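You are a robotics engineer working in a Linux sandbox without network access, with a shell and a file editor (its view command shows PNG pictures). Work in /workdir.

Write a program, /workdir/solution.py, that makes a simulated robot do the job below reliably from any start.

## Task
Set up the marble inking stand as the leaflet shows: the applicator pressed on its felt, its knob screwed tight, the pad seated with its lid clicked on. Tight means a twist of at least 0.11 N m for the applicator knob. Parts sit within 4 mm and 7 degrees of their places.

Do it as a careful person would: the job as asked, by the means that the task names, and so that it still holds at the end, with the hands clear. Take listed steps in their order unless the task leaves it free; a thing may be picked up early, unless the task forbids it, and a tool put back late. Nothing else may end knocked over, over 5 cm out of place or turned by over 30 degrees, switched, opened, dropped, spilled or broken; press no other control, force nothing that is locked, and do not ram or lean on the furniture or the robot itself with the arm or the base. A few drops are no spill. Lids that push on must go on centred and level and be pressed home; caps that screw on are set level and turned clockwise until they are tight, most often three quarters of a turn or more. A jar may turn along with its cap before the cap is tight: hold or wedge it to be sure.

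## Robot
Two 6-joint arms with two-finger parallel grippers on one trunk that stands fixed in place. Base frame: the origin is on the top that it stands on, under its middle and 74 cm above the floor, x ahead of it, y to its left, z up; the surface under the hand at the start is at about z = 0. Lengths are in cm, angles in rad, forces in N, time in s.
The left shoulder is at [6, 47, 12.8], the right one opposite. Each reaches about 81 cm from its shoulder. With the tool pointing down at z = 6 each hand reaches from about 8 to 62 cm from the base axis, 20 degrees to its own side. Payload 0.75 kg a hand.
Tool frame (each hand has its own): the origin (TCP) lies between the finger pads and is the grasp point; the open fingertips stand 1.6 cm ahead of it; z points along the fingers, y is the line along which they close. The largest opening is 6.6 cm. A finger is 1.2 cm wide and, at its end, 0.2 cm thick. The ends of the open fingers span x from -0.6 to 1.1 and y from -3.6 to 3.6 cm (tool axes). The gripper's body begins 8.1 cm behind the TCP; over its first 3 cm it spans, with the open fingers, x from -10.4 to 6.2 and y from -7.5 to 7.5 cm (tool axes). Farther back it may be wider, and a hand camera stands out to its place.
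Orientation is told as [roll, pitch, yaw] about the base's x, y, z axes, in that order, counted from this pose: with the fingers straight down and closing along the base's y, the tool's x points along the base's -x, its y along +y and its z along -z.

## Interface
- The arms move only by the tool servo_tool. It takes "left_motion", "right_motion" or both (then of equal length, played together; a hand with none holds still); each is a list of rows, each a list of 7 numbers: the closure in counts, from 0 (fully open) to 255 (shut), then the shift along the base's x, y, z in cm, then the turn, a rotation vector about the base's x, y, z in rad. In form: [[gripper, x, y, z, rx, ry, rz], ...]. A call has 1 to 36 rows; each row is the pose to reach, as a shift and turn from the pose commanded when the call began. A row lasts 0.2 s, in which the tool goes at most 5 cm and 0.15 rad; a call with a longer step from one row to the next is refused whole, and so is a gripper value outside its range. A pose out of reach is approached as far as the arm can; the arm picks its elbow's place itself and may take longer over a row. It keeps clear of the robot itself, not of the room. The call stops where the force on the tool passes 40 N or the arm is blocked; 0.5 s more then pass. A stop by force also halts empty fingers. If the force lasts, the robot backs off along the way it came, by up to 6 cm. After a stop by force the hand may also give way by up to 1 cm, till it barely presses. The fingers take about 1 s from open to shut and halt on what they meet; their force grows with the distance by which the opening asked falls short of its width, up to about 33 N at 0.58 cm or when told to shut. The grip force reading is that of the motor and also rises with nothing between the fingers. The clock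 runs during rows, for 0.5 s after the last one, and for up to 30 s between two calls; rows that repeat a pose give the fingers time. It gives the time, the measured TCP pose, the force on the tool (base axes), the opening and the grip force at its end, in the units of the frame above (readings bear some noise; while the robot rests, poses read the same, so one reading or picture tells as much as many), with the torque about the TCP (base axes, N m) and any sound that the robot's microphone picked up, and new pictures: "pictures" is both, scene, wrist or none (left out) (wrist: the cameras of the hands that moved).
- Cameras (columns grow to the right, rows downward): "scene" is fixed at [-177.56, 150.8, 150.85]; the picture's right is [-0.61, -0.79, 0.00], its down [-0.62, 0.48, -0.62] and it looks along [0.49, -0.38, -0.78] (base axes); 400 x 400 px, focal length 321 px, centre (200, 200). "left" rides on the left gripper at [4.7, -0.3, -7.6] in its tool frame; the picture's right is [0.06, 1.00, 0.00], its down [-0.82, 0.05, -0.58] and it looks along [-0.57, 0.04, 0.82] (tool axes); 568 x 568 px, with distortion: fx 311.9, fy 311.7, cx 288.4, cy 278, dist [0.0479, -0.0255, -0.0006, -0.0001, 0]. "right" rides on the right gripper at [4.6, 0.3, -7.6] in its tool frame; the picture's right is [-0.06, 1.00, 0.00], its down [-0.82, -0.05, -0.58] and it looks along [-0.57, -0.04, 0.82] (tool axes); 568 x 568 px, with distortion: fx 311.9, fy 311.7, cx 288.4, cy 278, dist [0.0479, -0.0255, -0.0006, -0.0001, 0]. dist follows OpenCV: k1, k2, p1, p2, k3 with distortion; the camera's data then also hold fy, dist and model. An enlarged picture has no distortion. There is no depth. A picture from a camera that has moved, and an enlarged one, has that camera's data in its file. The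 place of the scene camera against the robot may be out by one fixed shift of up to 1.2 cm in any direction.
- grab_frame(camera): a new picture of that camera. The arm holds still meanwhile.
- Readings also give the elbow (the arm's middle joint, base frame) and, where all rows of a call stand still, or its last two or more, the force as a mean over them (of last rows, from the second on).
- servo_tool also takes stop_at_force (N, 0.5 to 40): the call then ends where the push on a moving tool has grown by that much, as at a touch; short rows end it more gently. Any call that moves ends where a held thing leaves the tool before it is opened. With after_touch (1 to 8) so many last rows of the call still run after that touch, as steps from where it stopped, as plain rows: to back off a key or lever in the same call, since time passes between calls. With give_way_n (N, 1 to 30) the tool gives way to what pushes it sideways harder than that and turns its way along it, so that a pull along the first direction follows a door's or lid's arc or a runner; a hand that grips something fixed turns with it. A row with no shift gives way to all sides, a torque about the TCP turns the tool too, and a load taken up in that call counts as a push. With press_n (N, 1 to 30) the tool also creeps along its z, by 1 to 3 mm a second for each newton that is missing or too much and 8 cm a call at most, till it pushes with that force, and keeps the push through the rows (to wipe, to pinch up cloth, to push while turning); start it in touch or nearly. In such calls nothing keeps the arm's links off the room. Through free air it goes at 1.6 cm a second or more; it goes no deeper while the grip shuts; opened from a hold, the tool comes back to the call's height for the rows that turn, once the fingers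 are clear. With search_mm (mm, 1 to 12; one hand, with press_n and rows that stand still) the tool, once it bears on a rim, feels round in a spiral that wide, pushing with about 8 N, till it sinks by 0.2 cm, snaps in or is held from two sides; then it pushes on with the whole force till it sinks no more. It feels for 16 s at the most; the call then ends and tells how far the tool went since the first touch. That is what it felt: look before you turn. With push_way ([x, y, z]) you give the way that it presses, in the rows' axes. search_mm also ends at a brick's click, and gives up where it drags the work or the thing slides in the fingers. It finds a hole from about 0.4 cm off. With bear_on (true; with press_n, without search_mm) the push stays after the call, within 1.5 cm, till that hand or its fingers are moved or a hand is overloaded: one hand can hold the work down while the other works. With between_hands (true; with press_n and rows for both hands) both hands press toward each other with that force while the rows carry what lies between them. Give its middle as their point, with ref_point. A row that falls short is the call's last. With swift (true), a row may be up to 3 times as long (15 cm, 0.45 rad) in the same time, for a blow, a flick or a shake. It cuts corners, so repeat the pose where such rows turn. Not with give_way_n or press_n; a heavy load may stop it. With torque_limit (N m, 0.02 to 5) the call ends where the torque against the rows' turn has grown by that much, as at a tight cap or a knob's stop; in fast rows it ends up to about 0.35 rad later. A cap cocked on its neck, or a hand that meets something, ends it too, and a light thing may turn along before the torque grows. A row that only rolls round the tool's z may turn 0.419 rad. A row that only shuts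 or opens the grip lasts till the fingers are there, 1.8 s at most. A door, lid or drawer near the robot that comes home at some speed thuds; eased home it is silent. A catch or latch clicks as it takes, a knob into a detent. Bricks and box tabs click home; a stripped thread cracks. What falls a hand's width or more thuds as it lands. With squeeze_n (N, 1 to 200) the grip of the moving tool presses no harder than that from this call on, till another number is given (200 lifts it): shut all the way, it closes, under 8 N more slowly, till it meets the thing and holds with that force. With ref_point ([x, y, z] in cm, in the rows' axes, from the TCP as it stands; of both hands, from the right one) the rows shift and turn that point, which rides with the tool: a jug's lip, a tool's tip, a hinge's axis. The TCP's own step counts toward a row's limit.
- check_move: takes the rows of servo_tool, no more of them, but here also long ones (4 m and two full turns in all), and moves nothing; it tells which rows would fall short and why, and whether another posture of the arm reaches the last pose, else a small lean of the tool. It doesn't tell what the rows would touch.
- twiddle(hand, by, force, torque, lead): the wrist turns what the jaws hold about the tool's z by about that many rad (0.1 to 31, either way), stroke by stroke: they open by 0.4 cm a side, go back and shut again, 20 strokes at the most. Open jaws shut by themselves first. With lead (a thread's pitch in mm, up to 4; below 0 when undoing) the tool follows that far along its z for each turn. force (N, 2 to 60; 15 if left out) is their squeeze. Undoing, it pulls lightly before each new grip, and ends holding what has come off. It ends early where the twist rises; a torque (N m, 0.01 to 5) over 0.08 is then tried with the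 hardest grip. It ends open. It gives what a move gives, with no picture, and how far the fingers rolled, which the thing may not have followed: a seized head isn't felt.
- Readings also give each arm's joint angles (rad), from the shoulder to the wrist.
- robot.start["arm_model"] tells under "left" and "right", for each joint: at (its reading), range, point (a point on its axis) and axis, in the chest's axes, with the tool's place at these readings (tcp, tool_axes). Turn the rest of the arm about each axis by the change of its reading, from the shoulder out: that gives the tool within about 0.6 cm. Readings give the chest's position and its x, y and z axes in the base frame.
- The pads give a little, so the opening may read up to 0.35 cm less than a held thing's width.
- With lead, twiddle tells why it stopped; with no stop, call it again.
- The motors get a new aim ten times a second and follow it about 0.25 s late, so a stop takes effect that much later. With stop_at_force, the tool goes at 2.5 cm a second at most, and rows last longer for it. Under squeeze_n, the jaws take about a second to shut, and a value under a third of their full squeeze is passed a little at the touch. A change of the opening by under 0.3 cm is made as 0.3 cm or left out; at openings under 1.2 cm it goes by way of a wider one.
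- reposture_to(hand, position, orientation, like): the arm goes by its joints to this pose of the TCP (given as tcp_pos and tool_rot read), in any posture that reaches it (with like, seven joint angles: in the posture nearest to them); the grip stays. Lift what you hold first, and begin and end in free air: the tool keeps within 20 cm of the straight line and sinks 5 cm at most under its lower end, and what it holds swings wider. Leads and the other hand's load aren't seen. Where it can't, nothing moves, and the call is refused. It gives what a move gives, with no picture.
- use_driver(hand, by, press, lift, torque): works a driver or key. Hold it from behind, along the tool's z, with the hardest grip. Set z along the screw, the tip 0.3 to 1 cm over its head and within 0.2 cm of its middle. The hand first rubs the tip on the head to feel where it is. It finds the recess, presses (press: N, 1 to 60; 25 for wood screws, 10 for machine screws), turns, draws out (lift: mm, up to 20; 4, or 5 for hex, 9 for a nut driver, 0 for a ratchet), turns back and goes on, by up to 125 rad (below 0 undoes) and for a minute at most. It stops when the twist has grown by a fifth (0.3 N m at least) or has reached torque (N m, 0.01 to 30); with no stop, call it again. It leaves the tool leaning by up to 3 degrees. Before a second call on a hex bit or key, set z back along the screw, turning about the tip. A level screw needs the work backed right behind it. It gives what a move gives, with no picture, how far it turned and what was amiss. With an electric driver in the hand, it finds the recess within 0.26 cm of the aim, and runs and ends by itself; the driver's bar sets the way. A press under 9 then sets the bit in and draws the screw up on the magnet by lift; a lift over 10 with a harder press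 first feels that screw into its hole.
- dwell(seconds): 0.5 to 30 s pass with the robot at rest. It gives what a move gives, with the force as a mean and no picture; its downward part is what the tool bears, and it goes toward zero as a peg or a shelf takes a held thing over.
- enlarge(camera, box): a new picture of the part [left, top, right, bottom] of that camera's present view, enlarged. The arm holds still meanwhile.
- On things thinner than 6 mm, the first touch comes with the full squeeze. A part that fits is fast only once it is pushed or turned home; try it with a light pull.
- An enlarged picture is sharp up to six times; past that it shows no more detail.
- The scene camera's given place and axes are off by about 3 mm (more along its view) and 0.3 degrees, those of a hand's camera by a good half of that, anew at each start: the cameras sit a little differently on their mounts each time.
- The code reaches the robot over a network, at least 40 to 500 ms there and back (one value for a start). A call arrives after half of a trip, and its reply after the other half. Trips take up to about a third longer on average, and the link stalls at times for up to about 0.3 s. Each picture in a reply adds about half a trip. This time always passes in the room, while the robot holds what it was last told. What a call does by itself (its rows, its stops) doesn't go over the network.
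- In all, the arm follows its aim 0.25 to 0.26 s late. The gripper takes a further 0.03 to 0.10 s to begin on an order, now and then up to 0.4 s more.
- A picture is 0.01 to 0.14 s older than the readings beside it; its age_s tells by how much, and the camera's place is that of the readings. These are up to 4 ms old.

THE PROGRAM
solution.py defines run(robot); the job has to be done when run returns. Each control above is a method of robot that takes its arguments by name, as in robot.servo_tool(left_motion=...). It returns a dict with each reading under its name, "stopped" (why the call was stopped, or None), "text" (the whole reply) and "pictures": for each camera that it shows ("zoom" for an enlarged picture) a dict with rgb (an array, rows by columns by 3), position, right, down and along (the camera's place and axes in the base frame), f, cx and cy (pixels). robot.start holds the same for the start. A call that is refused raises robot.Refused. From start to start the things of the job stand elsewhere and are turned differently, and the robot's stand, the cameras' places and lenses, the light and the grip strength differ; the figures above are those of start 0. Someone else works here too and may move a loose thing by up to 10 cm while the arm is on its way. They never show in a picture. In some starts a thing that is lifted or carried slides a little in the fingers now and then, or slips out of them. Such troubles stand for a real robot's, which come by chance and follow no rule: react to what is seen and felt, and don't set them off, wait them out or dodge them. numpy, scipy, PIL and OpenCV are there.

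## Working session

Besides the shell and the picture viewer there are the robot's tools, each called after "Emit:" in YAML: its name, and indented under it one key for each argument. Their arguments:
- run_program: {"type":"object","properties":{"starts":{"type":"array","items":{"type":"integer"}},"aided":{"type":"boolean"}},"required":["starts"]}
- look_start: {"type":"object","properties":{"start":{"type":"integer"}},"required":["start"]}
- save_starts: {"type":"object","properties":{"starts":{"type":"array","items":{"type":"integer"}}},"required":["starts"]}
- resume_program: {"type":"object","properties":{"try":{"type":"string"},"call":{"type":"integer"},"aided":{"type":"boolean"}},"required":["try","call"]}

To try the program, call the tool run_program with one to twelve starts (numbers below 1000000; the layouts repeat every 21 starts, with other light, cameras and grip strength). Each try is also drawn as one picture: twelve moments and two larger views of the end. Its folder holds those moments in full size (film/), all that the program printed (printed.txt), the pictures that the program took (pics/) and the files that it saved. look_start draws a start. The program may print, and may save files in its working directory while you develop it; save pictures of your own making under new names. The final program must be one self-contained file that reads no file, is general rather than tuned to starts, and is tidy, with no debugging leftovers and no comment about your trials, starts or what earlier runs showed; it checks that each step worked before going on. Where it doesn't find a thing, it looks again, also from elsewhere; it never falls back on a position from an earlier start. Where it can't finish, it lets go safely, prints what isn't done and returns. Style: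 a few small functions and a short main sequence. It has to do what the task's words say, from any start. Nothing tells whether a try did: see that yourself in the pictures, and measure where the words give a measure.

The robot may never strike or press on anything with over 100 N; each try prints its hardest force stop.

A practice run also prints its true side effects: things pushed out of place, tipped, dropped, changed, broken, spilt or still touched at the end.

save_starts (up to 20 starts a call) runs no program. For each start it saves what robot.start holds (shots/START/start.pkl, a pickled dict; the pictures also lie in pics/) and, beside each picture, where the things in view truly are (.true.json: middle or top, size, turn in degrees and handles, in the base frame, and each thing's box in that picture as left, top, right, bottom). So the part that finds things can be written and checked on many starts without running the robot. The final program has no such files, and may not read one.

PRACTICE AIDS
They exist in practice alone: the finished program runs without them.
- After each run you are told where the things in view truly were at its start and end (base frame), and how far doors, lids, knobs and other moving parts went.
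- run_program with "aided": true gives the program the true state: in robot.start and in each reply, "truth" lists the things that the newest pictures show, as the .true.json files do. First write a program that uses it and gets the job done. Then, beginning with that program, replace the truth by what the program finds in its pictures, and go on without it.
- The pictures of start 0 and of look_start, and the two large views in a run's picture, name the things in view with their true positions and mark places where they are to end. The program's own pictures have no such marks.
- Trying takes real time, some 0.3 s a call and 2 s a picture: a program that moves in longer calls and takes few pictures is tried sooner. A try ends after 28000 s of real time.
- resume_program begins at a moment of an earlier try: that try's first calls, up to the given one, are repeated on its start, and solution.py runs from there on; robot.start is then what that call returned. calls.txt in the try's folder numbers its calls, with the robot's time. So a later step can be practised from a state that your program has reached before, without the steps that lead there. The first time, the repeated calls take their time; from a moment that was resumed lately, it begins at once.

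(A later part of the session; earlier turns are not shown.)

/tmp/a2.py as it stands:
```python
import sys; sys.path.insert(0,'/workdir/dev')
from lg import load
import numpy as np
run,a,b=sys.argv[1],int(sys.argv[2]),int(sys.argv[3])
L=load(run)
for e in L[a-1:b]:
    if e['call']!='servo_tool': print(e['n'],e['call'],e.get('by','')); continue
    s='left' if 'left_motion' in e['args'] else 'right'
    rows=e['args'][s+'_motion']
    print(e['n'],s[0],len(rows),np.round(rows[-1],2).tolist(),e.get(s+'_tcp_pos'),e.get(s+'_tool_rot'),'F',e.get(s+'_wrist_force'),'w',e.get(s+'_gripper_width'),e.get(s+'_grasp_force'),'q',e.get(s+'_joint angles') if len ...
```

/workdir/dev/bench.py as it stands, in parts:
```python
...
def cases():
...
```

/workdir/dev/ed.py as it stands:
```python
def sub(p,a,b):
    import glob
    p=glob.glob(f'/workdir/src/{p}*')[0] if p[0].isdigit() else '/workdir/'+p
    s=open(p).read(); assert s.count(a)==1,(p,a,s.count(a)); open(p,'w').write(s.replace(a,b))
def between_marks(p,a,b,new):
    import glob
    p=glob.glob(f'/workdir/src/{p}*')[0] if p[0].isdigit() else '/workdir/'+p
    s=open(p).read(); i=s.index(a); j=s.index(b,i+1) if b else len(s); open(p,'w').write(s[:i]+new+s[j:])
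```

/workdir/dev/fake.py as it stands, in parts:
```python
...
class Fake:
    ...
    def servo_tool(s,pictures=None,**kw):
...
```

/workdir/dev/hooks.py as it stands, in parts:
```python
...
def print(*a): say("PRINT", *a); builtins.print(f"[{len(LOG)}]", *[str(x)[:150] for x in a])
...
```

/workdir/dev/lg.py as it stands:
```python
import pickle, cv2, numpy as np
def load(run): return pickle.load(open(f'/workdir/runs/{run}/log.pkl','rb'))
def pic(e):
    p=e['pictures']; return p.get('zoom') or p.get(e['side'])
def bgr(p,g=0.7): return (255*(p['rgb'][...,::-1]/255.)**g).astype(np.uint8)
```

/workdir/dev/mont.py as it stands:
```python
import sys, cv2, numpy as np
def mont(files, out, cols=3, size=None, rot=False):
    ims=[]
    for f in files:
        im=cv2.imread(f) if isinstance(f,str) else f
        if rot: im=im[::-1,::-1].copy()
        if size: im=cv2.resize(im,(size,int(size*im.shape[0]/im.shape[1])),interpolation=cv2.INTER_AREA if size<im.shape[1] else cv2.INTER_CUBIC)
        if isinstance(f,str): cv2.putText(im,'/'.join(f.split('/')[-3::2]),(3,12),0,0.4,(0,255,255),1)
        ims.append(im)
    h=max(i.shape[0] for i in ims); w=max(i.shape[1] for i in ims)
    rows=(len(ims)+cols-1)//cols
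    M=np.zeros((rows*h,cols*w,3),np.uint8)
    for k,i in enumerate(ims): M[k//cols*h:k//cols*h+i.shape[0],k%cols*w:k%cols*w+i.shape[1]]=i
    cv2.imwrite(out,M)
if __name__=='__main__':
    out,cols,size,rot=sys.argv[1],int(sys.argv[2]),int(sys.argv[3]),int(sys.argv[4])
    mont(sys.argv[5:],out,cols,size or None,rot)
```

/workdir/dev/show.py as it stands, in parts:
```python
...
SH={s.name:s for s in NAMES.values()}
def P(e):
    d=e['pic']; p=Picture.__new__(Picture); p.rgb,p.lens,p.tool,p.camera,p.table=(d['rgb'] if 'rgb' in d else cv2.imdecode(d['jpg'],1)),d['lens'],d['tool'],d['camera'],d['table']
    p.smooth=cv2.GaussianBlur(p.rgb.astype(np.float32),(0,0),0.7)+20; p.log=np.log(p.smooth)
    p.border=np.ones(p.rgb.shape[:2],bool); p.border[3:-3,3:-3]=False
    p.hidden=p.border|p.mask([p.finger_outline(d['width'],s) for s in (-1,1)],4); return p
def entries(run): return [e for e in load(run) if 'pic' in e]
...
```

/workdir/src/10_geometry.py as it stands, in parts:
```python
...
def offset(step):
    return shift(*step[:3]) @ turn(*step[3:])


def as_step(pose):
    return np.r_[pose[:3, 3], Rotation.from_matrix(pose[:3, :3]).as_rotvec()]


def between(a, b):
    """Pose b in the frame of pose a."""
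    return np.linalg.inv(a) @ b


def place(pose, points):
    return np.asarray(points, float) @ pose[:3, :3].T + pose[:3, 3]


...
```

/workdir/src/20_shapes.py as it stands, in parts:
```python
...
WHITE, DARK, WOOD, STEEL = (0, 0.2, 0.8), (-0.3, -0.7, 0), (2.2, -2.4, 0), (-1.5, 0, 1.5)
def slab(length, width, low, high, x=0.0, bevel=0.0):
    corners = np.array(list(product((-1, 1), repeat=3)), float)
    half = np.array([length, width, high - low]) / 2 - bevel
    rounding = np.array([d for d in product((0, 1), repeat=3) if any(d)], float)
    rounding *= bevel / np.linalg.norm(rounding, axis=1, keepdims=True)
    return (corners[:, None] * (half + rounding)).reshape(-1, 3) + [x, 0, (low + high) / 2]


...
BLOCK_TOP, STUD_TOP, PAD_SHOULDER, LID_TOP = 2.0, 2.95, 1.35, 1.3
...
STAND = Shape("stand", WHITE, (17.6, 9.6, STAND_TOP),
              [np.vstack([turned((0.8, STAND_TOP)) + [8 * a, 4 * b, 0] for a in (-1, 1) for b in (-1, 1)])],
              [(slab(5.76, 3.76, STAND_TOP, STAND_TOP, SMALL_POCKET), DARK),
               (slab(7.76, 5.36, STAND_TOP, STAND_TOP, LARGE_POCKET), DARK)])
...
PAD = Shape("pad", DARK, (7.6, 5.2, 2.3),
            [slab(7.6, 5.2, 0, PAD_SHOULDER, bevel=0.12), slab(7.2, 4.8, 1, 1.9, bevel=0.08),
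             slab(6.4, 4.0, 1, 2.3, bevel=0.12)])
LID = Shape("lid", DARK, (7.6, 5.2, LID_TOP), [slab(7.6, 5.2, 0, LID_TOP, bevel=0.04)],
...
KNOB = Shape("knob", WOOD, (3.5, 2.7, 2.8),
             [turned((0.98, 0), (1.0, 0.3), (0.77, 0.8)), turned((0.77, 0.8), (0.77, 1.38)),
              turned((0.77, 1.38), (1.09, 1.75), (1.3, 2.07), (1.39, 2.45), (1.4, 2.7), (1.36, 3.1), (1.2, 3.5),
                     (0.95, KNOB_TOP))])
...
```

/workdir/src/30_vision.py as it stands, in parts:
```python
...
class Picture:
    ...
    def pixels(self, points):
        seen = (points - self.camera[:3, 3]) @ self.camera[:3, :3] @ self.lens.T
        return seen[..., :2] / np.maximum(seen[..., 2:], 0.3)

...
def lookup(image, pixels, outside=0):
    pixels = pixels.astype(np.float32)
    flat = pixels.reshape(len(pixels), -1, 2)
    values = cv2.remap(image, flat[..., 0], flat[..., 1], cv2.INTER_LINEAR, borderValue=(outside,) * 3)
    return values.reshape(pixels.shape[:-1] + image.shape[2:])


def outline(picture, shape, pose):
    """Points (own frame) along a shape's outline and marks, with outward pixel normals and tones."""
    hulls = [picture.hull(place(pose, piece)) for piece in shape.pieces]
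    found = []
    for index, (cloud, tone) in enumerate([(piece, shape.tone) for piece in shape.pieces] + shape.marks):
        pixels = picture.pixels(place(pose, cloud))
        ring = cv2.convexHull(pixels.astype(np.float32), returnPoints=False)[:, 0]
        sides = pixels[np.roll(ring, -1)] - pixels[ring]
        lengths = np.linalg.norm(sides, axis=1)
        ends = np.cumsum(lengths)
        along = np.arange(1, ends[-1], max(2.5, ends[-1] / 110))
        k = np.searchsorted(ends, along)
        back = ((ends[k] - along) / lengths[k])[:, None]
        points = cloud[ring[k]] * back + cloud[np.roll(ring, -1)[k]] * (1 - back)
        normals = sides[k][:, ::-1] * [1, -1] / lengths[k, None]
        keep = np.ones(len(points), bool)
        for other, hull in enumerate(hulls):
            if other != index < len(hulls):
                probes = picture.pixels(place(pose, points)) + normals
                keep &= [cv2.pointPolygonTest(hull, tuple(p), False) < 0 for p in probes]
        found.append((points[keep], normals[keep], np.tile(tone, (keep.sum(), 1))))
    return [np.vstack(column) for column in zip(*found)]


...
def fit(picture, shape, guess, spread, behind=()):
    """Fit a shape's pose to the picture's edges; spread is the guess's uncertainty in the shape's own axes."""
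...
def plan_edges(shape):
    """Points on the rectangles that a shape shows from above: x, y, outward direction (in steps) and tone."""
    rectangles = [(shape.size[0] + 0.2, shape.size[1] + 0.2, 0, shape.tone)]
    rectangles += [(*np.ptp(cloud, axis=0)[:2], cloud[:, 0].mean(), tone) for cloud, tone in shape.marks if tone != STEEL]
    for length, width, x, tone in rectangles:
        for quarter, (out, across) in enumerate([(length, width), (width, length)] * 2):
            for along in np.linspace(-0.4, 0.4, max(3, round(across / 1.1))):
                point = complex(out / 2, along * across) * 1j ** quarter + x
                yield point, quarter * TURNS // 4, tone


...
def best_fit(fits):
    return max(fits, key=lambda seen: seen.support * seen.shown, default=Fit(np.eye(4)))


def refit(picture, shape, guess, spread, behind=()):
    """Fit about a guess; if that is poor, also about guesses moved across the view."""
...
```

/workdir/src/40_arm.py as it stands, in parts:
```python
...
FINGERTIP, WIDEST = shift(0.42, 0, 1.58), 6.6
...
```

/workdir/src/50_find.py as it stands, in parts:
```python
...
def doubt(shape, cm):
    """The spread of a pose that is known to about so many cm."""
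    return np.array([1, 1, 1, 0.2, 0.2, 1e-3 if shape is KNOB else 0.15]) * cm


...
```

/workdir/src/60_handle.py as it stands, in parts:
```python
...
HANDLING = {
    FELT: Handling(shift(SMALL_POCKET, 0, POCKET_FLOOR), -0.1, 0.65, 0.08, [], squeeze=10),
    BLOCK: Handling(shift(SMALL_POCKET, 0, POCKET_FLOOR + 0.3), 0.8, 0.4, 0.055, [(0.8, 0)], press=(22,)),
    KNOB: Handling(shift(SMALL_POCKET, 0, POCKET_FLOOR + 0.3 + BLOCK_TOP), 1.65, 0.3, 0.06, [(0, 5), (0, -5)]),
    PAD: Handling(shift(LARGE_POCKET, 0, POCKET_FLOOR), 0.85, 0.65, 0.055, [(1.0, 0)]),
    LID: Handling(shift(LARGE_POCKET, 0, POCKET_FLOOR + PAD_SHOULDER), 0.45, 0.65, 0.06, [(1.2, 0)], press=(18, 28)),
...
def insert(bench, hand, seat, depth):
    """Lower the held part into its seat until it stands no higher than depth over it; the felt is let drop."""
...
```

View /tmp/m.png

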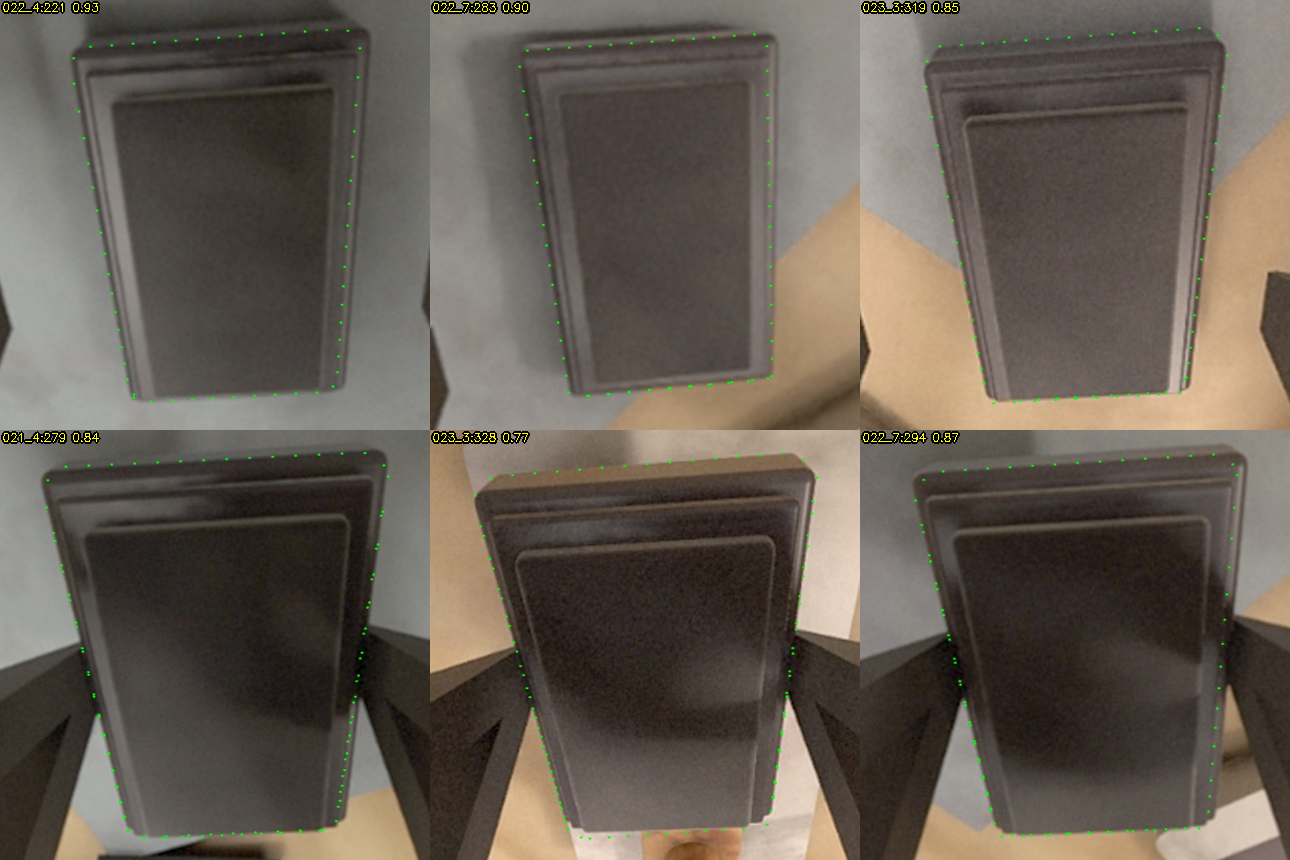

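```bash
cd /workdir && python3 - <<'E'
import sys; sys.path.insert(0,'dev')
from ed import *
sub('30','''            if other != index < len(hulls):
''','''            if other != index < len(hulls) or shape.pieces[other][:, 2].max() > cloud[:, 2].max():
''')
sub('30','''    rectangles += [(*np.ptp(cloud, axis=0)[:2], cloud[:, 0].mean(), tone) for cloud, tone in shape.marks if tone != STEEL]
''','''    rectangles += [(*np.ptp(cloud, axis=0)[:2], cloud[:, 0].mean(), tone) for cloud, tone in shape.marks
                   if tone not in (STEEL, shape.tone)]
''')
sub('20','''             slab(6.4, 4.0, 1, 2.3, bevel=0.12)])''','''             slab(6.4, 4.0, 1, 2.3, bevel=0.12)],
            [(slab(6.25, 3.85, 2.3, 2.3), DARK), (slab(7.5, 5.1, PAD_SHOULDER, PAD_SHOULDER), DARK)])''')
E
cat > /tmp/s2.py <<'E'
import sys; sys.path.insert(0,'/workdir/dev')
from bench import *
C=cases(); X=C['pad','check_hold']+C['pad','seize']; rnd=np.random.default_rng(0)
PP=[(P(e),f[3]) for r,e,f in X]
R=[]
for p,T in PP:
    R.append(best_fit([dv.fit(p,PAD,T@offset(rnd.normal(size=6)*doubt(PAD,0.1)),doubt(PAD,0.3)) for _ in range(3)]))
print(np.array([r.support for r in R]))
# mean edge profile per side of each mark / piece
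for name,cloud in [('top',slab(6.4,4.0,2.3,2.3)),('tier2',slab(7.2,4.8,1.9,1.9)),('shoulder',slab(7.6,5.2,1.35,1.35)),('foot',slab(7.6,5.2,0,0))]:
    L,W=np.ptp(cloud,axis=0)[:2]/2; z=cloud[0,2]; d=np.arange(-0.35,0.2,0.05); out=collections.defaultdict(list)
    for (p,_),r in zip(PP,R):
        cam=between(r.pose,p.camera)[:3,3]; s=np.sign(cam[0]); u=np.linspace(-.7,.7,15)
        for side,pts in (('near',lambda o:np.c_[np.full(15,s*(L+o)),u*W,np.full(15,z)]),('far',lambda o:np.c_[np.full(15,-s*(L+o)),u*W,np.full(15,z)]),('s1',lambda o:np.c_[s*(u*.4+.6)*L,np.full(15,W+o),np.full(15,z)]),('s2',lambda o:np.c_[s*(u*.4+.6)*L,np.full(15,-W-o),np.full(15,z)])):
            v=np.array([lookup(p.log,p.pixels(place(r.pose,pts(o))))[:,1].mean() for o in np.r_[d-0.025,d[-1]+0.025]]); out[side].append(np.diff(v))
    for k,v in out.items(): print(name,k,(np.median(v,0)*100).round().astype(int))
print(d)
E
python3 /tmp/s2.py
```

```text
[0.71 0.66 0.63 0.74 0.58 0.58 0.6  0.65 0.64 0.7  0.56 0.58 0.64 0.59 0.67 0.66 0.7  0.67 0.59 0.71 0.8  0.71 0.65 0.59 0.66 0.84 0.75 0.64 0.83 0.75 0.74 0.75 0.7  0.7 ]
top near [ 0  1  0  0  6 16  7 -2  3  4  3]
top far [ 1  1  1  4 13 18 14  5  1  0  0]
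top s1 [ 0  1  0  0  1  3  3 -1 -1  1  0]
top s2 [ 0  0  1  4  6  3  1  0  1  1 -3]
tier2 near [ 3  2  2 -2 -2  7  1  0 -2 -3  1]
tier2 far [ 1  1  1  3  5 11 13  9  3  0  0]
tier2 s1 [ 1 -1 -1  0  1  3  8 16  7  3  1]
tier2 s2 [-1  1  1  0 -1  0 18 22  5  2  2]
shoulder near [-1  6  1 -7 -6  2 17  7  4  4  4]
shoulder far [1 1 1 1 1 1 1 1 1 1 2]
shoulder s1 [ 0  0  0  5 -6  8 29 11  1  1  1]
shoulder s2 [-1  0  2  3 -2  8 39 16  1  1  1]
foot near [-4  0  1  6  1  0  5  6  4  3  2]
foot far [1 1 0 0 0 1 1 1 1 0 1]
foot s1 [ 1  1  1  1  2  2  1 -1  1  1  2]
foot s2 [ 0  1  1  2  3  2 -2 -2 -1  1  1]
[-0.35 -0.3  -0.25 -0.2  -0.15 -0.1  -0.05 -0.    0.05  0.1   0.15]
```

```bash
cd /workdir && cat > dev/acc.py <<'E'
"""acc.py SHAPE VARIANT...: replay the in-hand and stand fits of logged line-ups and compare with the truth"""
import sys; sys.path.insert(0,'/workdir/dev')
from show import *
import dv
def data(name):
    try: return pickle.load(open(f'/tmp/acc_{name}.pkl','rb'))
    except FileNotFoundError: pass
    D=[]
    for run in sorted(os.listdir('/workdir/runs')):
        if run[:3]<'020' or not os.path.exists(f'/workdir/runs/{run}/events.pkl') or run=='022_start9' and name=='lid': continue
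        ev={e['n']:e for e in pickle.load(open(f'/workdir/runs/{run}/events.pkl','rb')) if e['shape']==name and e['kind']=='line_up' and e['truth'] is not None}
        seq=[(e['by'],{k:e[k] for k in ('pic','n','fits','held')},ev.get(e['n'])) for e in entries(run) if e.get('load')==name and (e['by']=='check_hold' or e['n'] in ev)]
        if ev: D.append((run,seq[:12]))
    pickle.dump(D,open(f'/tmp/acc_{name}.pkl','wb')); return D
def evaluate(name):
    sh=SH[name]; A=[]; SU=[]
    for run,seq in data(name):
        held=None; E=[]; su=[]
        for by,e,ev in seq:
            p=P(e)
            if by=='check_hold':
                r=dv.hold_fit(p,sh,e['held'] if held is None else held,0.3 if held is None else 0.2); held=between(p.tool,r.pose); su.append(r.support)
            elif held is not None and ev['truth'][2]<14 and ev['truth'][4]<3:
                f=max((f for f in e['fits'] if f[0]=='stand'),key=lambda f:f[4]*f[5])
                behind=[(SH[n],T) for n,T in f[7][:-1]]+[(sh,p.tool@held)] if len(f)>7 else [(sh,p.tool@held)]
                s=dv.refit(p,STAND,f[3],np.array([1,1,1,0.04,0.04,0.06])*0.3,behind).pose
                est=as_step(between(s@HANDLING[sh].seat,p.tool@held))[:3]*10; sg=np.sign(between(s,p.tool)[0,0])
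                E.append((est-ev['truth'][:3])*[sg,sg,1])
        if E: m=np.median(E,0); A.append(m); SU+=su; print('  ',run,m.round(1),len(E),'su',np.array(su[:4]),'tips',(between(held,FINGERTIP)[:3,3]*10).round(1),'rot',np.degrees([held[1,0],held[1,2]]).round(1))
    A=np.array(A); print('mean',A.mean(0),'sd',A.std(0),'su',np.mean(SU).round(2),np.min(SU).round(2),flush=True)
dv.hold_fit=lambda p,sh,held,cm: dv.fit(p,sh,p.tool@held,doubt(sh,cm))
if __name__=='__main__':
    for v in sys.argv[2:]:
        if v!='now': exec(open(f'/tmp/{v}.py').read(),dv.__dict__)
        print(v); evaluate(sys.argv[1])
E
echo 'PAD.marks=[]' > /tmp/p0.py
echo 'PAD.marks=[(slab(7.5, 5.1, PAD_SHOULDER, PAD_SHOULDER), DARK)]' > /tmp/p1.py
echo 'PAD.marks=[(slab(6.2, 3.8, 2.3, 2.3), DARK),(slab(7.5, 5.1, PAD_SHOULDER, PAD_SHOULDER), DARK)]' > /tmp/p2.py
python3 dev/acc.py pad p0 p1 p2 | cut -c1-170
```

```text
p0
   020_start3 [-0.6  0.6 -0.1] 1 su [0.77 0.75 0.76] tips [5.7 0.  8.3] rot [0.2 1.3]
   021_start0 [ 0.3 -0.6 -1.1] 2 su [0.85 0.82 0.82 0.82] tips [4.4 0.1 7.7] rot [ 0.4 -0.2]
   021_start4 [-0.9  0.1 -1.1] 2 su [0.86 0.77 0.77 0.77] tips [-3.4  0.2  5.9] rot [-0.7  1.1]
   022_start4 [-0.6  0.  -1.4] 2 su [0.87 0.76] tips [-2.9  0.3  6.2] rot [-0.3  0.7]
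   022_start6 [-11.1   2.4  -0.8] 7 su [0.81 0.73 0.82] tips [-2.1  1.3  8.2] rot [0.2 0.2]
   022_start7 [-1.1  0.1 -1.4] 1 su [0.87 0.85] tips [-5.9  0.3  8.7] rot [-0.6  0.9]
   023_start3 [-0.4 -0.  -0.7] 1 su [0.75 0.78] tips [-4.5 -0.2  7. ] rot [0.3 1.4]
mean [-2.05  0.38 -0.93] sd [3.72 0.88 0.43] su 0.8 0.73
p1
   020_start3 [-1.   0.7 -0. ] 1 su [0.79 0.79 0.79] tips [4.7 0.  8.2] rot [0.2 1.1]
   021_start0 [ 0.6 -0.6 -0.9] 2 su [0.74 0.73 0.74 0.74] tips [4.1 0.1 7.5] rot [0.3 0.4]
   021_start4 [-0.3 -0.1 -0.4] 2 su [0.77 0.81 0.72 0.72] tips [-2.6  0.1  5.3] rot [-0.2  1.7]
   022_start4 [ 0.2 -0.2 -0.8] 2 su [0.76 0.75] tips [-2.1  0.1  5.7] rot [-0.1  0.6]
   022_start6 [-10.8   3.7   2.8] 7 su [0.78 0.8  0.74] tips [-4.3  0.1  4.6] rot [-0.2  1.4]
   022_start7 [-0.2 -0.1 -0.6] 1 su [0.77 0.78] tips [-5.   0.1  8. ] rot [-0.3  0.7]
   023_start3 [ 0.6 -0.2 -0.7] 1 su [0.75 0.81] tips [-3.6 -0.1  7. ] rot [0.2 0.2]
mean [-1.55  0.48 -0.1 ] sd [3.8  1.37 1.2 ] su 0.76 0.72
p2
   020_start3 [-1.   0.7 -0. ] 1 su [0.66 0.61 0.61] tips [ 4.6 -0.   8.2] rot [0.2 0.9]
   021_start0 [ 0.3 -0.4 -0.9] 2 su [0.7  0.65 0.66 0.67] tips [4.4 0.2 7.5] rot [0.3 1.9]
   021_start4 [-0.2 -0.  -0.6] 2 su [0.66 0.64 0.63 0.63] tips [-2.5  0.1  5.4] rot [-0.3  1.5]
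   022_start4 [ 0.2 -0.2 -0.7] 2 su [0.65 0.6 ] tips [-2.   0.1  5.5] rot [-0.  1.]
   022_start6 [0.3 0.4 3.1] 7 su [0.56 0.58 0.6 ] tips [1.8 0.  4.7] rot [-0.2  0.9]
   022_start7 [ 0.5 -0.3  0.3] 1 su [0.64 0.72] tips [-4.5 -0.2  6.9] rot [-0.7  2.2]
   023_start3 [ 1.3 -0.4 -0.3] 1 su [0.67 0.59] tips [-3.1  0.1  6.5] rot [ 1.  -3.4]
mean [ 0.22 -0.03  0.13] sd [0.63 0.38 1.26] su 0.64 0.56
```

```bash
cd /workdir && cat > /tmp/sq.py <<'E'
def hold_fit(p, sh, held, cm):
    y = held[1, :3].copy()
    a = np.r_[y[:2], 0] / np.linalg.norm(y[:2]) if sh is KNOB else np.eye(3)[abs(y).argmax()] * np.sign(y[abs(y).argmax()])
    held = held.copy(); held[:3, :3] = Rotation.from_rotvec(np.cross(held[:3, :3] @ a, [0, 1, 0])).as_matrix() @ held[:3, :3]; held[1, 3] = 0
    across = abs(held[1, :3])
    return fit(p, sh, p.tool @ held, doubt(sh, cm) * np.r_[1 - 0.8 * across, 0.3 + 0.7 * across])
E
(python3 dev/acc.py pad p1 sq | tail -9 | cut -c1-170; python3 dev/acc.py block now sq | grep "mean" ) > /tmp/b1.txt & (python3 dev/acc.py lid now sq | grep mean;  python3 dev/acc.py knob now sq | cut -c1-150; python3 dev/acc.py felt now sq | grep mean) > /tmp/b2.txt; wait; cat /tmp/b1.txt /tmp/b2.txt; grep "take pad" runs/022_start6/out.txt
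```

```text
sq
   020_start3 [-1.   0.6 -0. ] 1 su [0.78 0.8  0.8 ] tips [ 4.6 -0.   8.2] rot [0.2 0.7]
   021_start0 [ 0.2 -0.6 -0.8] 2 su [0.73 0.73 0.74 0.74] tips [4.4 0.1 7.5] rot [0.3 0.1]
   021_start4 [-0.2 -0.2 -0.6] 2 su [0.77 0.8  0.79 0.78] tips [-2.6  0.1  5.5] rot [-0.2  0.4]
   022_start4 [ 0.1 -0.2 -0.8] 2 su [0.76 0.79] tips [-2.1  0.1  5.6] rot [-0.1  0.2]
   022_start6 [1.3 0.2 3.3] 7 su [0.68 0.79 0.79] tips [1.8 0.  4.7] rot [-0.2  0.7]
   022_start7 [-0.2 -0.2 -0.6] 1 su [0.77 0.78] tips [-5.   0.1  8. ] rot [-0.3  0.3]
   023_start3 [ 0.6 -0.2 -0.7] 1 su [0.76 0.8 ] tips [-3.6 -0.1  7. ] rot [0.3 0.1]
mean [ 0.11 -0.08 -0.03] sd [0.66 0.37 1.37] su 0.77 0.68
mean [-0.63 -0.2  -0.33] sd [0.44 0.35 0.6 ] su 0.73 0.43
mean [-0.65 -0.05 -0.32] sd [0.45 0.33 0.59] su 0.72 0.43
mean [-0.33 -0.01 -0.78] sd [0.5  0.36 0.31] su 0.95 0.85
mean [-0.33 -0.01 -0.79] sd [0.5  0.36 0.3 ] su 0.94 0.85
now
   020_start3 [22.6 14.2  8.3] 1 su [0.7  0.69 0.68 0.7 ] tips [ 4.3 -4.5 22.2] rot [13.8  2.4]
   021_start0 [ 8.7 19.8 13.1] 1 su [0.64 0.71 0.7  0.67] tips [ 6.2  0.  18.1] rot [-0.1  3.2]
   021_start4 [ 9.9 18.5 10.3] 1 su [0.62 0.56 0.55 0.53] tips [ 6.1  1.4 17. ] rot [-13.6  -0.6]
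   022_start1 [-22.   11.7  17.9] 1 su [0.8  0.77 0.71 0.23] tips [ 2.4  4.5 28. ] rot [-0.  1.]
   022_start4 [15.1 17.4  1.7] 2 su [0.72 0.54 0.65 0.31] tips [ 1.3  1.2 21.5] rot [0.1 0.3]
   022_start6 [ 9.2 16.1 10.3] 4 su [0.68 0.74 0.63 0.14] tips [ 4.3 -0.4 18.4] rot [ 0.1 -1.9]
   022_start7 [-20.6  13.   22.1] 1 su [0.7  0.73 0.71 0.21] tips [ 3.2 -4.2 29.1] rot [ 0.1 -0.1]
   022_start9 [ 19.  -19.2   9.7] 1 su [0.73 0.9  0.7  0.23] tips [ 4.3  3.  20.7] rot [ 0.  -1.3]
   023_start3 [20.6  0.2  5.7] 1 su [0.7  0.61 0.72 0.21] tips [ 2.9 -0.7 19.4] rot [11.5  1.1]
mean [ 6.94 10.19 10.99] sd [15.82 11.72  5.77] su 0.44 0.09
sq
   020_start3 [17.6 13.6 11.3] 1 su [0.67 0.65 0.69 0.69] tips [ 6.3 -1.4 17. ] rot [14.   0.1]
   021_start0 [ 8.9 18.9 12. ] 1 su [0.6  0.64 0.7  0.65] tips [ 5.8 -0.  18.2] rot [-0.   0.1]
   021_start4 [16.2 29.6  6.2] 1 su [0.61 0.53 0.5  0.52] tips [ 8.1  1.1 30.5] rot [-13.6   0.2]
   022_start1 [-19.3  14.6  21.1] 1 su [0.79 0.76 0.72 0.23] tips [ 7.3  0.  27.4] rot [-0. -0.]
   022_start4 [16.8 18.6  4.8] 2 su [0.74 0.59 0.65 0.2 ] tips [ 5.   0.2 21.8] rot [ 0.1 -0.2]
   022_start6 [ 8.7 16.2 10.2] 4 su [0.67 0.69 0.67 0.13] tips [ 3.7 -0.  18.4] rot [0.1 0.1]
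   022_start7 [-22.8   9.4  20.9] 1 su [0.69 0.69 0.77 0.21] tips [ 2.7  0.1 29.3] rot [0.1 0. ]
   022_start9 [ 17.  -20.8   9.5] 1 su [0.75 0.9  0.71 0.18] tips [ 3.8  0.  20.9] rot [ 0. -0.]
   023_start3 [20.9 -0.1  5.2] 1 su [0.66 0.6  0.75 0.19] tips [ 2.4 -0.5 20. ] rot [11.5 -0.1]
mean [ 7.11 11.12 11.24] sd [15.53 13.53  5.76] su 0.42 0.06
mean [-0.37 -0.3  -0.34] sd [0.26 0.52 0.79] su 0.73 0.49
mean [-0.38 -0.32 -0.4 ] sd [0.29 0.5  0.67] su 0.72 0.19
[268]    take pad moved [ 7.  -4.   1.6  4.5  3.2  1.4] su 0.91/1.00 at [-4.5 -3.8 99.1]
[271]    take pad moved [-5.   4.5  7.2 -2.6  2.1 -0.5] su 0.93/1.00 at [ 5.   5.1 53.5]
[273]    take pad moved [ 1.3 -0.9  2.   0.4 -1.   0.2] su 0.88/1.00 at [-0.5 -0.3 29.7]
```

```bash
cd /workdir && python3 - <<'E'
import sys; sys.path.insert(0,'dev')
from lg import load
for run,ns in (('022_start1',range(140,345)),('022_start9',range(440,700,6))):
    L=load(run); last=None
    for e in L:
        if e['n'] in ns and e.get('truth') and 'pic' in e:
            s=[(t['name'].split()[-1],t['centre'],t['yaw'],t['tilt']) for t in e['truth'] if t['name'].split()[-1] in('felt','block','knob')]
            k=[(a,round(b[2],1)) for a,b,_,_ in s]
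            if k!=last: print(run,e['n'],s)
            last=k
E
tail -3 runs/022_start1/printed.txt | cut -c1-300; ls runs/022_start1
```

```text
022_start1 141 [('felt', [21.2, 4.9, 1.6], -90.0, 0), ('block', [21.2, 5.6, 7.3], 91.0, 2), ('knob', [21.5, -3.4, 3.3], 85.0, 0)]
022_start1 143 [('felt', [21.2, 4.9, 1.6], -90.0, 0), ('block', [21.4, 4.8, 5.0], 91.0, 1), ('knob', [21.5, -3.4, 3.3], 85.0, 0)]
022_start1 145 [('felt', [21.2, 4.9, 1.6], -90.0, 0), ('block', [21.3, 5.0, 3.9], 90.0, 0), ('knob', [21.5, -3.4, 3.3], 85.0, 0)]
022_start1 149 [('felt', [21.2, 4.9, 1.5], -90.0, 0), ('block', [21.2, 4.9, 3.2], 90.0, 0), ('knob', [21.5, -3.4, 3.3], 85.0, 0)]
022_start1 158 [('felt', [21.2, 4.8, 1.6], -90.0, 0), ('block', [21.2, 4.8, 3.2], 90.0, 0), ('knob', [21.5, -3.4, 3.3], 85.0, 0)]
022_start1 175 [('felt', [21.2, 4.8, 1.6], -90.0, 0), ('block', [21.2, 4.8, 3.2], 90.0, 0), ('knob', [21.4, -3.9, 6.7], 85.0, 2)]
022_start1 178 [('felt', [21.2, 4.8, 1.6], -90.0, 0), ('block', [21.2, 4.8, 3.2], 90.0, 0), ('knob', [25.4, 2.1, 10.3], 138.0, 2)]
022_start1 180 [('felt', [21.2, 4.8, 1.6], -90.0, 0), ('block', [21.2, 4.8, 3.2], 90.0, 0), ('knob', [21.1, 4.7, 8.1], 139.0, 0)]
022_start1 182 [('felt', [21.2, 4.8, 1.6], -90.0, 0), ('block', [21.2, 4.8, 3.2], 90.0, 0), ('knob', [21.2, 4.8, 6.9], 139.0, 0)]
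022_start1 184 [('felt', [21.1, 4.9, 1.5], -90.0, 0), ('block', [21.2, 4.9, 3.2], 90.0, 0), ('knob', [21.2, 4.9, 6.3], 139.0, 0)]
022_start1 259 [('felt', [21.2, 4.8, 1.6], -93.0, 0), ('block', [21.0, 4.9, 3.6], -71.0, 0), ('knob', [21.0, 4.9, 6.4], -53.0, 0)]
022_start1 320 [('felt', [21.2, 4.8, 1.6], -93.0, 0), ('block', [20.9, 5.4, 7.0], -71.0, 2), ('knob', [20.9, 5.3, 9.7], -53.0, 2)]
022_start1 327 [('felt', [21.2, 4.8, 1.6], -93.0, 0), ('block', [21.0, 5.0, 3.6], -71.0, 0), ('knob', [21.0, 5.0, 6.4], -53.0, 0)]
022_start1 341 [('felt', [21.2, 4.8, 1.6], -93.0, 0), ('block', [20.8, 5.6, 7.0], -71.0, 2), ('knob', [20.8, 5.5, 9.8], -54.0, 2)]
022_start9 458 [('felt', [13.6, 6.0, 3.7], -48.0, 56), ('block', [12.7, 7.0, 4.7], 133.0, 56), ('knob', [11.3, 8.5, 6.1], -178.0, 56)]
[358] knob: the block has moved
[373] knob: the block has moved
[378] Not done: the knob screwed tight, the pad seated in the large pocket, the lid clicked on
calls.txt
events.pkl
film
film.png
log.pkl
out.txt
pics
printed.txt
solution.py
```

```bash
cd /workdir && sed -n 147,153p runs/022_start1/calls.txt | cut -c1-200; cat > /tmp/raw.py <<'E'
def run(robot):
    def look(tag):
        r = robot.grab_frame(camera="left")
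        print(tag, [(t['name'].split()[-1], t['centre'], t['tilt']) for t in r['truth'] if t['name'].split()[-1] in ('felt', 'block')])
    FORCE = 0
    if FORCE:
        r = robot.servo_tool(left_motion=[[255, 0, 0, 0, 0, 0, 0]] * 12, press_n=FORCE, pictures="none"); print(FORCE, r['left_wrist_force'], r.get('heard'))
    r = robot.servo_tool(left_motion=[[255, 0, 0, 0.5 * k, 0, 0, 0] for k in range(1, 10)], pictures="none"); look("lifted")
E
cp /tmp/raw.py solution.py
```

```text
147 306.7 s grab_frame
148 308.1 s servo_tool
149 308.2 s grab_frame
150 311.2 s servo_tool
151 312.2 s servo_tool
152 313.2 s servo_tool
153 314.1 s servo_tool
```

Emit:
resume_program:
  try: "022_start1"
  call: 150
  aided: true

```text
start 1: the program ran to its end; ended at 314 s after 2 calls; force stops 0; side effects: stand block is still touched; picture: runs/025_start1/film.png
truly, at the start (base frame, cm): marble inking stand middle [21.2, 0.2, 1.1], turned -90.0 degrees; applicator block middle [2.0, 23.7, 1.5], turned -114.0 degrees; small solvent pad middle [5.1, -19.2, 1.9], turned 155.0 degrees; solvent pad lid middle [21.4, -22.0, 1.5], turned -151.0 degrees; craft foil roll middle [68.0, -53.0, 7.5], turned 90.0 degrees; applicator parts board middle [17.5, 21.0, 0.8], turned -89.0 degrees; solvent pad board middle [13.4, -27.0, 0.4], turned -98.0 degrees
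truly, at the end (base frame, cm): marble inking stand middle [21.2, 0.3, 1.1], turned -90.0 degrees; white blending felt middle [21.0, 5.2, 1.6], turned -90.0 degrees; applicator block middle [21.0, 5.4, 5.0], turned 90.0 degrees; small solvent pad middle [5.1, -19.2, 1.9], turned 155.0 degrees; applicator knob middle [21.5, -3.3, 3.3], turned 85.0 degrees; solvent pad lid middle [21.4, -22.0, 1.5], turned -151.0 degrees; applicator parts board middle [17.5, 21.0, 0.8], turned -89.0 degrees; solvent pad board middle [13.4, -27.0, 0.4], turned -98.0 degrees; inking leaflet middle [49.0, 1.3, 13.3], turned -96.0 degrees
lifted [('felt', [21.0, 5.2, 1.6], 0), ('block', [21.0, 5.4, 5.0], 3)]
```

```bash
cd /workdir; python3 /tmp/a2.py 022_start1 146 157 q | cut -c1-230; for r in 022_start4 022_start6 022_start7 022_start9 023_start3; do python3 - $r <<'E'
import sys; sys.path.insert(0,'/workdir/dev')
from lg import load
L=load(sys.argv[1])
for i,e in enumerate(L):
    if 'press_n' in e['args']:
        s='left' if 'left_motion' in e['args'] else 'right'; p=L[i-2] if L[i-1]['call']!='servo_tool' else L[i-1]
        print(sys.argv[1],e['n'],s,p[s+'_tcp_pos'],p[s+'_wrist_force'],'->',e[s+'_tcp_pos'],e[s+'_wrist_force'],e[s+'_tool_rot'],round(e['t']-p['t'],1)); break
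E
done; python3 - <<'E'
import sys; sys.path.insert(0,'/workdir/dev')
from lg import load
print(load('022_start1')[149]['text'])
E
sed -i 's/FORCE = 0/FORCE = 30/' /tmp/raw.py; cp /tmp/raw.py solution.py
```

```text
146 l 14 [255.0, -0.11, -0.05, 0.01, -0.01, -0.0, -0.0] [20.67, 4.42, 4.7] [0.03, -0.152, -1.576] F [0.1, -1.1, 1.8] w 3.49 33.5 q [1.229, 0.346, 0.0, 1.731, 0.028, 0.911, -0.361]
147 grab_frame miss_of
148 l 4 [255.0, 0.02, -0.02, -0.85, 0.0, -0.0, -0.0] [20.74, 4.39, 3.94] [0.031, -0.152, -1.578] F [-0.4, 1.5, 7.6] w 3.49 32.6 q [1.229, 0.358, 0.0, 1.74, 0.028, 0.89, -0.363]
149 grab_frame miss_of
150 l 12 [255.0, 0.0, 0.0, -0.0, 0.0, -0.0, -0.0] [20.76, 4.14, 3.7] [0.035, -0.164, -1.581] F [-2.9, 10.0, 21.9] w 3.49 33.4 q [1.229, 0.363, 0.0, 1.744, 0.031, 0.869, -0.368]
151 l 2 [255.0, -0.0, 0.0, 0.25, -0.0, -0.0, 0.0] [20.76, 4.14, 3.7] [0.035, -0.164, -1.581] F [-3.5, 9.5, 17.3] w 3.49 33.5 q [1.229, 0.365, 0.0, 1.744, 0.031, 0.869, -0.368]
152 l 2 [255.0, 0.0, 0.0, 0.25, 0.0, 0.0, -0.0] [20.76, 4.13, 3.7] [0.035, -0.164, -1.581] F [-2.2, 7.6, 11.1] w 3.49 33.0 q [1.229, 0.365, 0.0, 1.744, 0.031, 0.869, -0.368]
153 l 2 [255.0, 0.0, -0.0, 0.25, -0.0, -0.0, 0.0] [20.75, 4.13, 3.7] [0.035, -0.164, -1.581] F [-2.4, 7.7, 7.5] w 3.49 33.6 q [1.229, 0.365, 0.0, 1.742, 0.031, 0.871, -0.368]
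154 l 2 [255.0, -0.0, 0.0, 0.25, 0.0, 0.0, 0.0] [20.74, 4.14, 3.71] [0.033, -0.16, -1.581] F [-0.7, 2.7, 2.5] w 3.49 32.8 q [1.229, 0.365, 0.0, 1.74, 0.031, 0.874, -0.368]
155 l 3 [62.0, 0.0, -0.0, 0.0, -0.0, -0.0, 0.0] [20.74, 4.17, 3.72] [0.033, -0.159, -1.581] F [-1.1, 1.8, -1.1] w 4.98 0.0 q [1.229, 0.365, 0.0, 1.74, 0.031, 0.876, -0.368]
156 l 8 [62.0, -0.2, 1.06, 6.92, 0.0, 0.0, 0.0] [20.14, 5.54, 8.96] [0.019, -0.126, -1.585] F [0.3, -0.2, -4.0] w 4.98 0.0 q [1.23, 0.265, 0.0, 1.696, 0.03, 1.058, -0.368]
157 l 3 [0.0, 0.0, -0.0, -0.0, -0.0, -0.0, 0.0] [20.19, 5.53, 9.04] [0.019, -0.127, -1.587] F [0.1, -1.0, -2.8] w 6.57 0.1 q [1.229, 0.264, 0.0, 1.695, 0.03, 1.058, -0.37]
022_start4 100 left [14.96, -1.08, 3.83] [0.6, 0.1, 5.0] -> [14.96, -1.13, 3.65] [-1.7, 8.3, 22.8] [-0.026, 0.007, 0.335] 3.5
022_start6 100 left [16.41, 2.55, 4.62] [-0.4, 0.5, 9.6] -> [16.43, 2.48, 4.5] [-1.7, 6.5, 23.6] [-0.07, -0.056, 0.433] 3.4
022_start7 164 left [13.29, -1.17, 4.94] [-0.9, 1.1, 8.6] -> [13.38, -1.19, 4.34] [-0.6, 9.1, 22.3] [-0.002, -0.03, -0.36] 3.2
022_start9 100 right [13.13, 6.24, 4.27] [-0.8, 0.6, 13.5] -> [13.12, 6.25, 4.24] [-1.7, -8.0, 23.5] [0.005, -0.029, -0.839] 3.8
023_start3 181 left [22.75, 1.9, 4.02] [-0.3, -0.1, 7.0] -> [22.77, 1.85, 3.79] [-2.7, 4.3, 24.6] [-0.049, 0.096, -2.273] 4.0
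t: 311.2
left_tcp_pos: [20.76, 4.14, 3.7]
left_tool_rot: [0.035, -0.164, -1.581]
left_wrist_force: [-2.9, 10.0, 21.9]
left_mean force: [-3.23, 9.55, 20.77]
left_moment: [0.33, 0.24, -0.07]
left_gripper_width: 3.49
left_grasp_force: 33.4
left_joint angles: [1.229, 0.363, 0.0, 1.744, 0.031, 0.869, -0.368]
left_elbow: [11.39, 31.71, 38.7]
right_tcp_pos: [23.97, -30.04, 22.21]
right_tool_rot: [-0.007, -0.003, 0.001]
right_wrist_force: [-0.5, -0.1, 0.9]
right_mean force: [0.06, 0.09, -0.08]
right_moment: [-0.01, 0.01, -0.02]
right_gripper_width: 6.59
right_grasp_force: 0.2
right_joint angles: [0.763, -0.368, 0.0, 1.963, -0.007, 1.548, 0.761]
right_elbow: [2.2, -50.61, 42.89]
left joints allow a turn about the tool's z of: [2.618, -3.316]
chest position: [-0.01, 0.02, 12.79]
chest axes: [[1.0, 0.0, 0.0001], [0.0, 1.0, 0.0], [-0.0001, 0.0, 1.0]]
```

Emit:
resume_program:
  try: "022_start1"
  call: 150
  aided: true

```text
start 1: the program ran to its end; ended at 317 s after 3 calls; force stops 0; side effects: stand block is still touched; picture: runs/026_start1/film.png
truly, at the start (base frame, cm): marble inking stand middle [21.2, 0.2, 1.1], turned -90.0 degrees; applicator block middle [2.0, 23.7, 1.5], turned -114.0 degrees; small solvent pad middle [5.1, -19.2, 1.9], turned 155.0 degrees; solvent pad lid middle [21.4, -22.0, 1.5], turned -151.0 degrees; craft foil roll middle [68.0, -53.0, 7.5], turned 90.0 degrees; applicator parts board middle [17.5, 21.0, 0.8], turned -89.0 degrees; solvent pad board middle [13.4, -27.0, 0.4], turned -98.0 degrees
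truly, at the end (base frame, cm): marble inking stand middle [21.2, 0.2, 1.1], turned -90.0 degrees; applicator block middle [21.0, 5.3, 4.5], turned 90.0 degrees; small solvent pad middle [5.1, -19.2, 1.9], turned 155.0 degrees; applicator knob middle [21.5, -3.4, 3.3], turned 85.0 degrees; solvent pad lid middle [21.4, -22.0, 1.5], turned -151.0 degrees; applicator parts board middle [17.5, 21.0, 0.8], turned -89.0 degrees; solvent pad board middle [13.4, -27.0, 0.4], turned -98.0 degrees; inking leaflet middle [49.0, 1.3, 13.3], turned -96.0 degrees
30 [-5.4, 15.2, 29.7] None
lifted [('block', [21.0, 5.3, 4.5], 3)]
```

```bash
cd /workdir && cat > /tmp/raw.py <<'E'
def run(robot):
    H = "left"
    def look(tag):
        for cam in (H, "scene"):
            r = robot.grab_frame(camera=cam)
            print(tag, cam, [(t['name'].split()[-1], t['centre'], t['tilt']) for t in r['truth'] if t['name'].split()[-1] in ('felt', 'block')])
    FORCE, ROWS = 30, 12
    r = robot.servo_tool(**{H + "_motion": [[255, 0, 0, 0, 0, 0, 0]] * ROWS}, press_n=FORCE, pictures="none"); print(FORCE, r[H + '_wrist_force'], r[H + '_mean force'], r[H + '_tcp_pos'], r.get('heard'))
    r = robot.servo_tool(**{H + "_motion": [[255, 0, 0, 0.5 * k, 0, 0, 0] for k in range(1, 16)] + [[255, 0, 2 * k, 7.5, 0, 0, 0] for k in range(1, 4)]}, pictures="none"); look("lifted")
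E
cp /tmp/raw.py solution.py
```

```text
(no output)
```

Emit:
resume_program:
  try: "022_start1"
  call: 150
  aided: true

```text
start 1: the program ran to its end; ended at 319 s after 4 calls; force stops 0; side effects: stand block is still touched; picture: runs/027_start1/film.png
truly, at the start (base frame, cm): marble inking stand middle [21.2, 0.2, 1.1], turned -90.0 degrees; applicator block middle [2.0, 23.7, 1.5], turned -114.0 degrees; small solvent pad middle [5.1, -19.2, 1.9], turned 155.0 degrees; solvent pad lid middle [21.4, -22.0, 1.5], turned -151.0 degrees; craft foil roll middle [68.0, -53.0, 7.5], turned 90.0 degrees; applicator parts board middle [17.5, 21.0, 0.8], turned -89.0 degrees; solvent pad board middle [13.4, -27.0, 0.4], turned -98.0 degrees
truly, at the end (base frame, cm): marble inking stand middle [21.2, 0.2, 1.1], turned -90.0 degrees; applicator block middle [21.1, 10.8, 8.3], turned 90.0 degrees; small solvent pad middle [5.1, -19.2, 1.9], turned 155.0 degrees; applicator knob middle [21.5, -3.4, 3.3], turned 85.0 degrees; solvent pad lid middle [21.4, -22.0, 1.5], turned -151.0 degrees; applicator parts board middle [17.5, 21.0, 0.8], turned -89.0 degrees; solvent pad board middle [13.4, -27.0, 0.4], turned -98.0 degrees; inking leaflet middle [49.0, 1.3, 13.3], turned -96.0 degrees
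30 [-5.4, 15.2, 29.7] [-5.18, 16.08, 30.11] [20.79, 4.09, 3.64] None
lifted left [('block', [21.1, 10.7, 8.3], 2)]
lifted scene [('block', [21.1, 10.8, 8.3], 2)]
```

```bash
cd /workdir && sed -i 's/FORCE, ROWS = .*/FORCE, ROWS = 22, 30/' solution.py
```

```text
(no output)
```

Emit:
resume_program:
  try: "022_start1"
  call: 150
  aided: true

```text
start 1: the program ran to its end; ended at 322 s after 4 calls; force stops 0; side effects: stand block is still touched; picture: runs/028_start1/film.png
truly, at the start (base frame, cm): marble inking stand middle [21.2, 0.2, 1.1], turned -90.0 degrees; applicator block middle [2.0, 23.7, 1.5], turned -114.0 degrees; small solvent pad middle [5.1, -19.2, 1.9], turned 155.0 degrees; solvent pad lid middle [21.4, -22.0, 1.5], turned -151.0 degrees; craft foil roll middle [68.0, -53.0, 7.5], turned 90.0 degrees; applicator parts board middle [17.5, 21.0, 0.8], turned -89.0 degrees; solvent pad board middle [13.4, -27.0, 0.4], turned -98.0 degrees
truly, at the end (base frame, cm): marble inking stand middle [21.2, 0.2, 1.1], turned -90.0 degrees; applicator block middle [21.1, 10.8, 8.6], turned 90.0 degrees; small solvent pad middle [5.1, -19.2, 1.9], turned 155.0 degrees; applicator knob middle [21.5, -3.3, 3.3], turned 85.0 degrees; solvent pad lid middle [21.4, -22.0, 1.5], turned -151.0 degrees; applicator parts board middle [17.5, 21.0, 0.8], turned -89.0 degrees; solvent pad board middle [13.4, -27.0, 0.4], turned -98.0 degrees; inking leaflet middle [49.0, 1.3, 13.3], turned -96.0 degrees
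22 [-3.0, 11.4, 22.6] [-3.34, 10.95, 22.58] [20.78, 4.11, 3.69] None
lifted left [('block', [21.1, 10.7, 8.6], 2)]
lifted scene [('block', [21.1, 10.7, 8.6], 2)]
```

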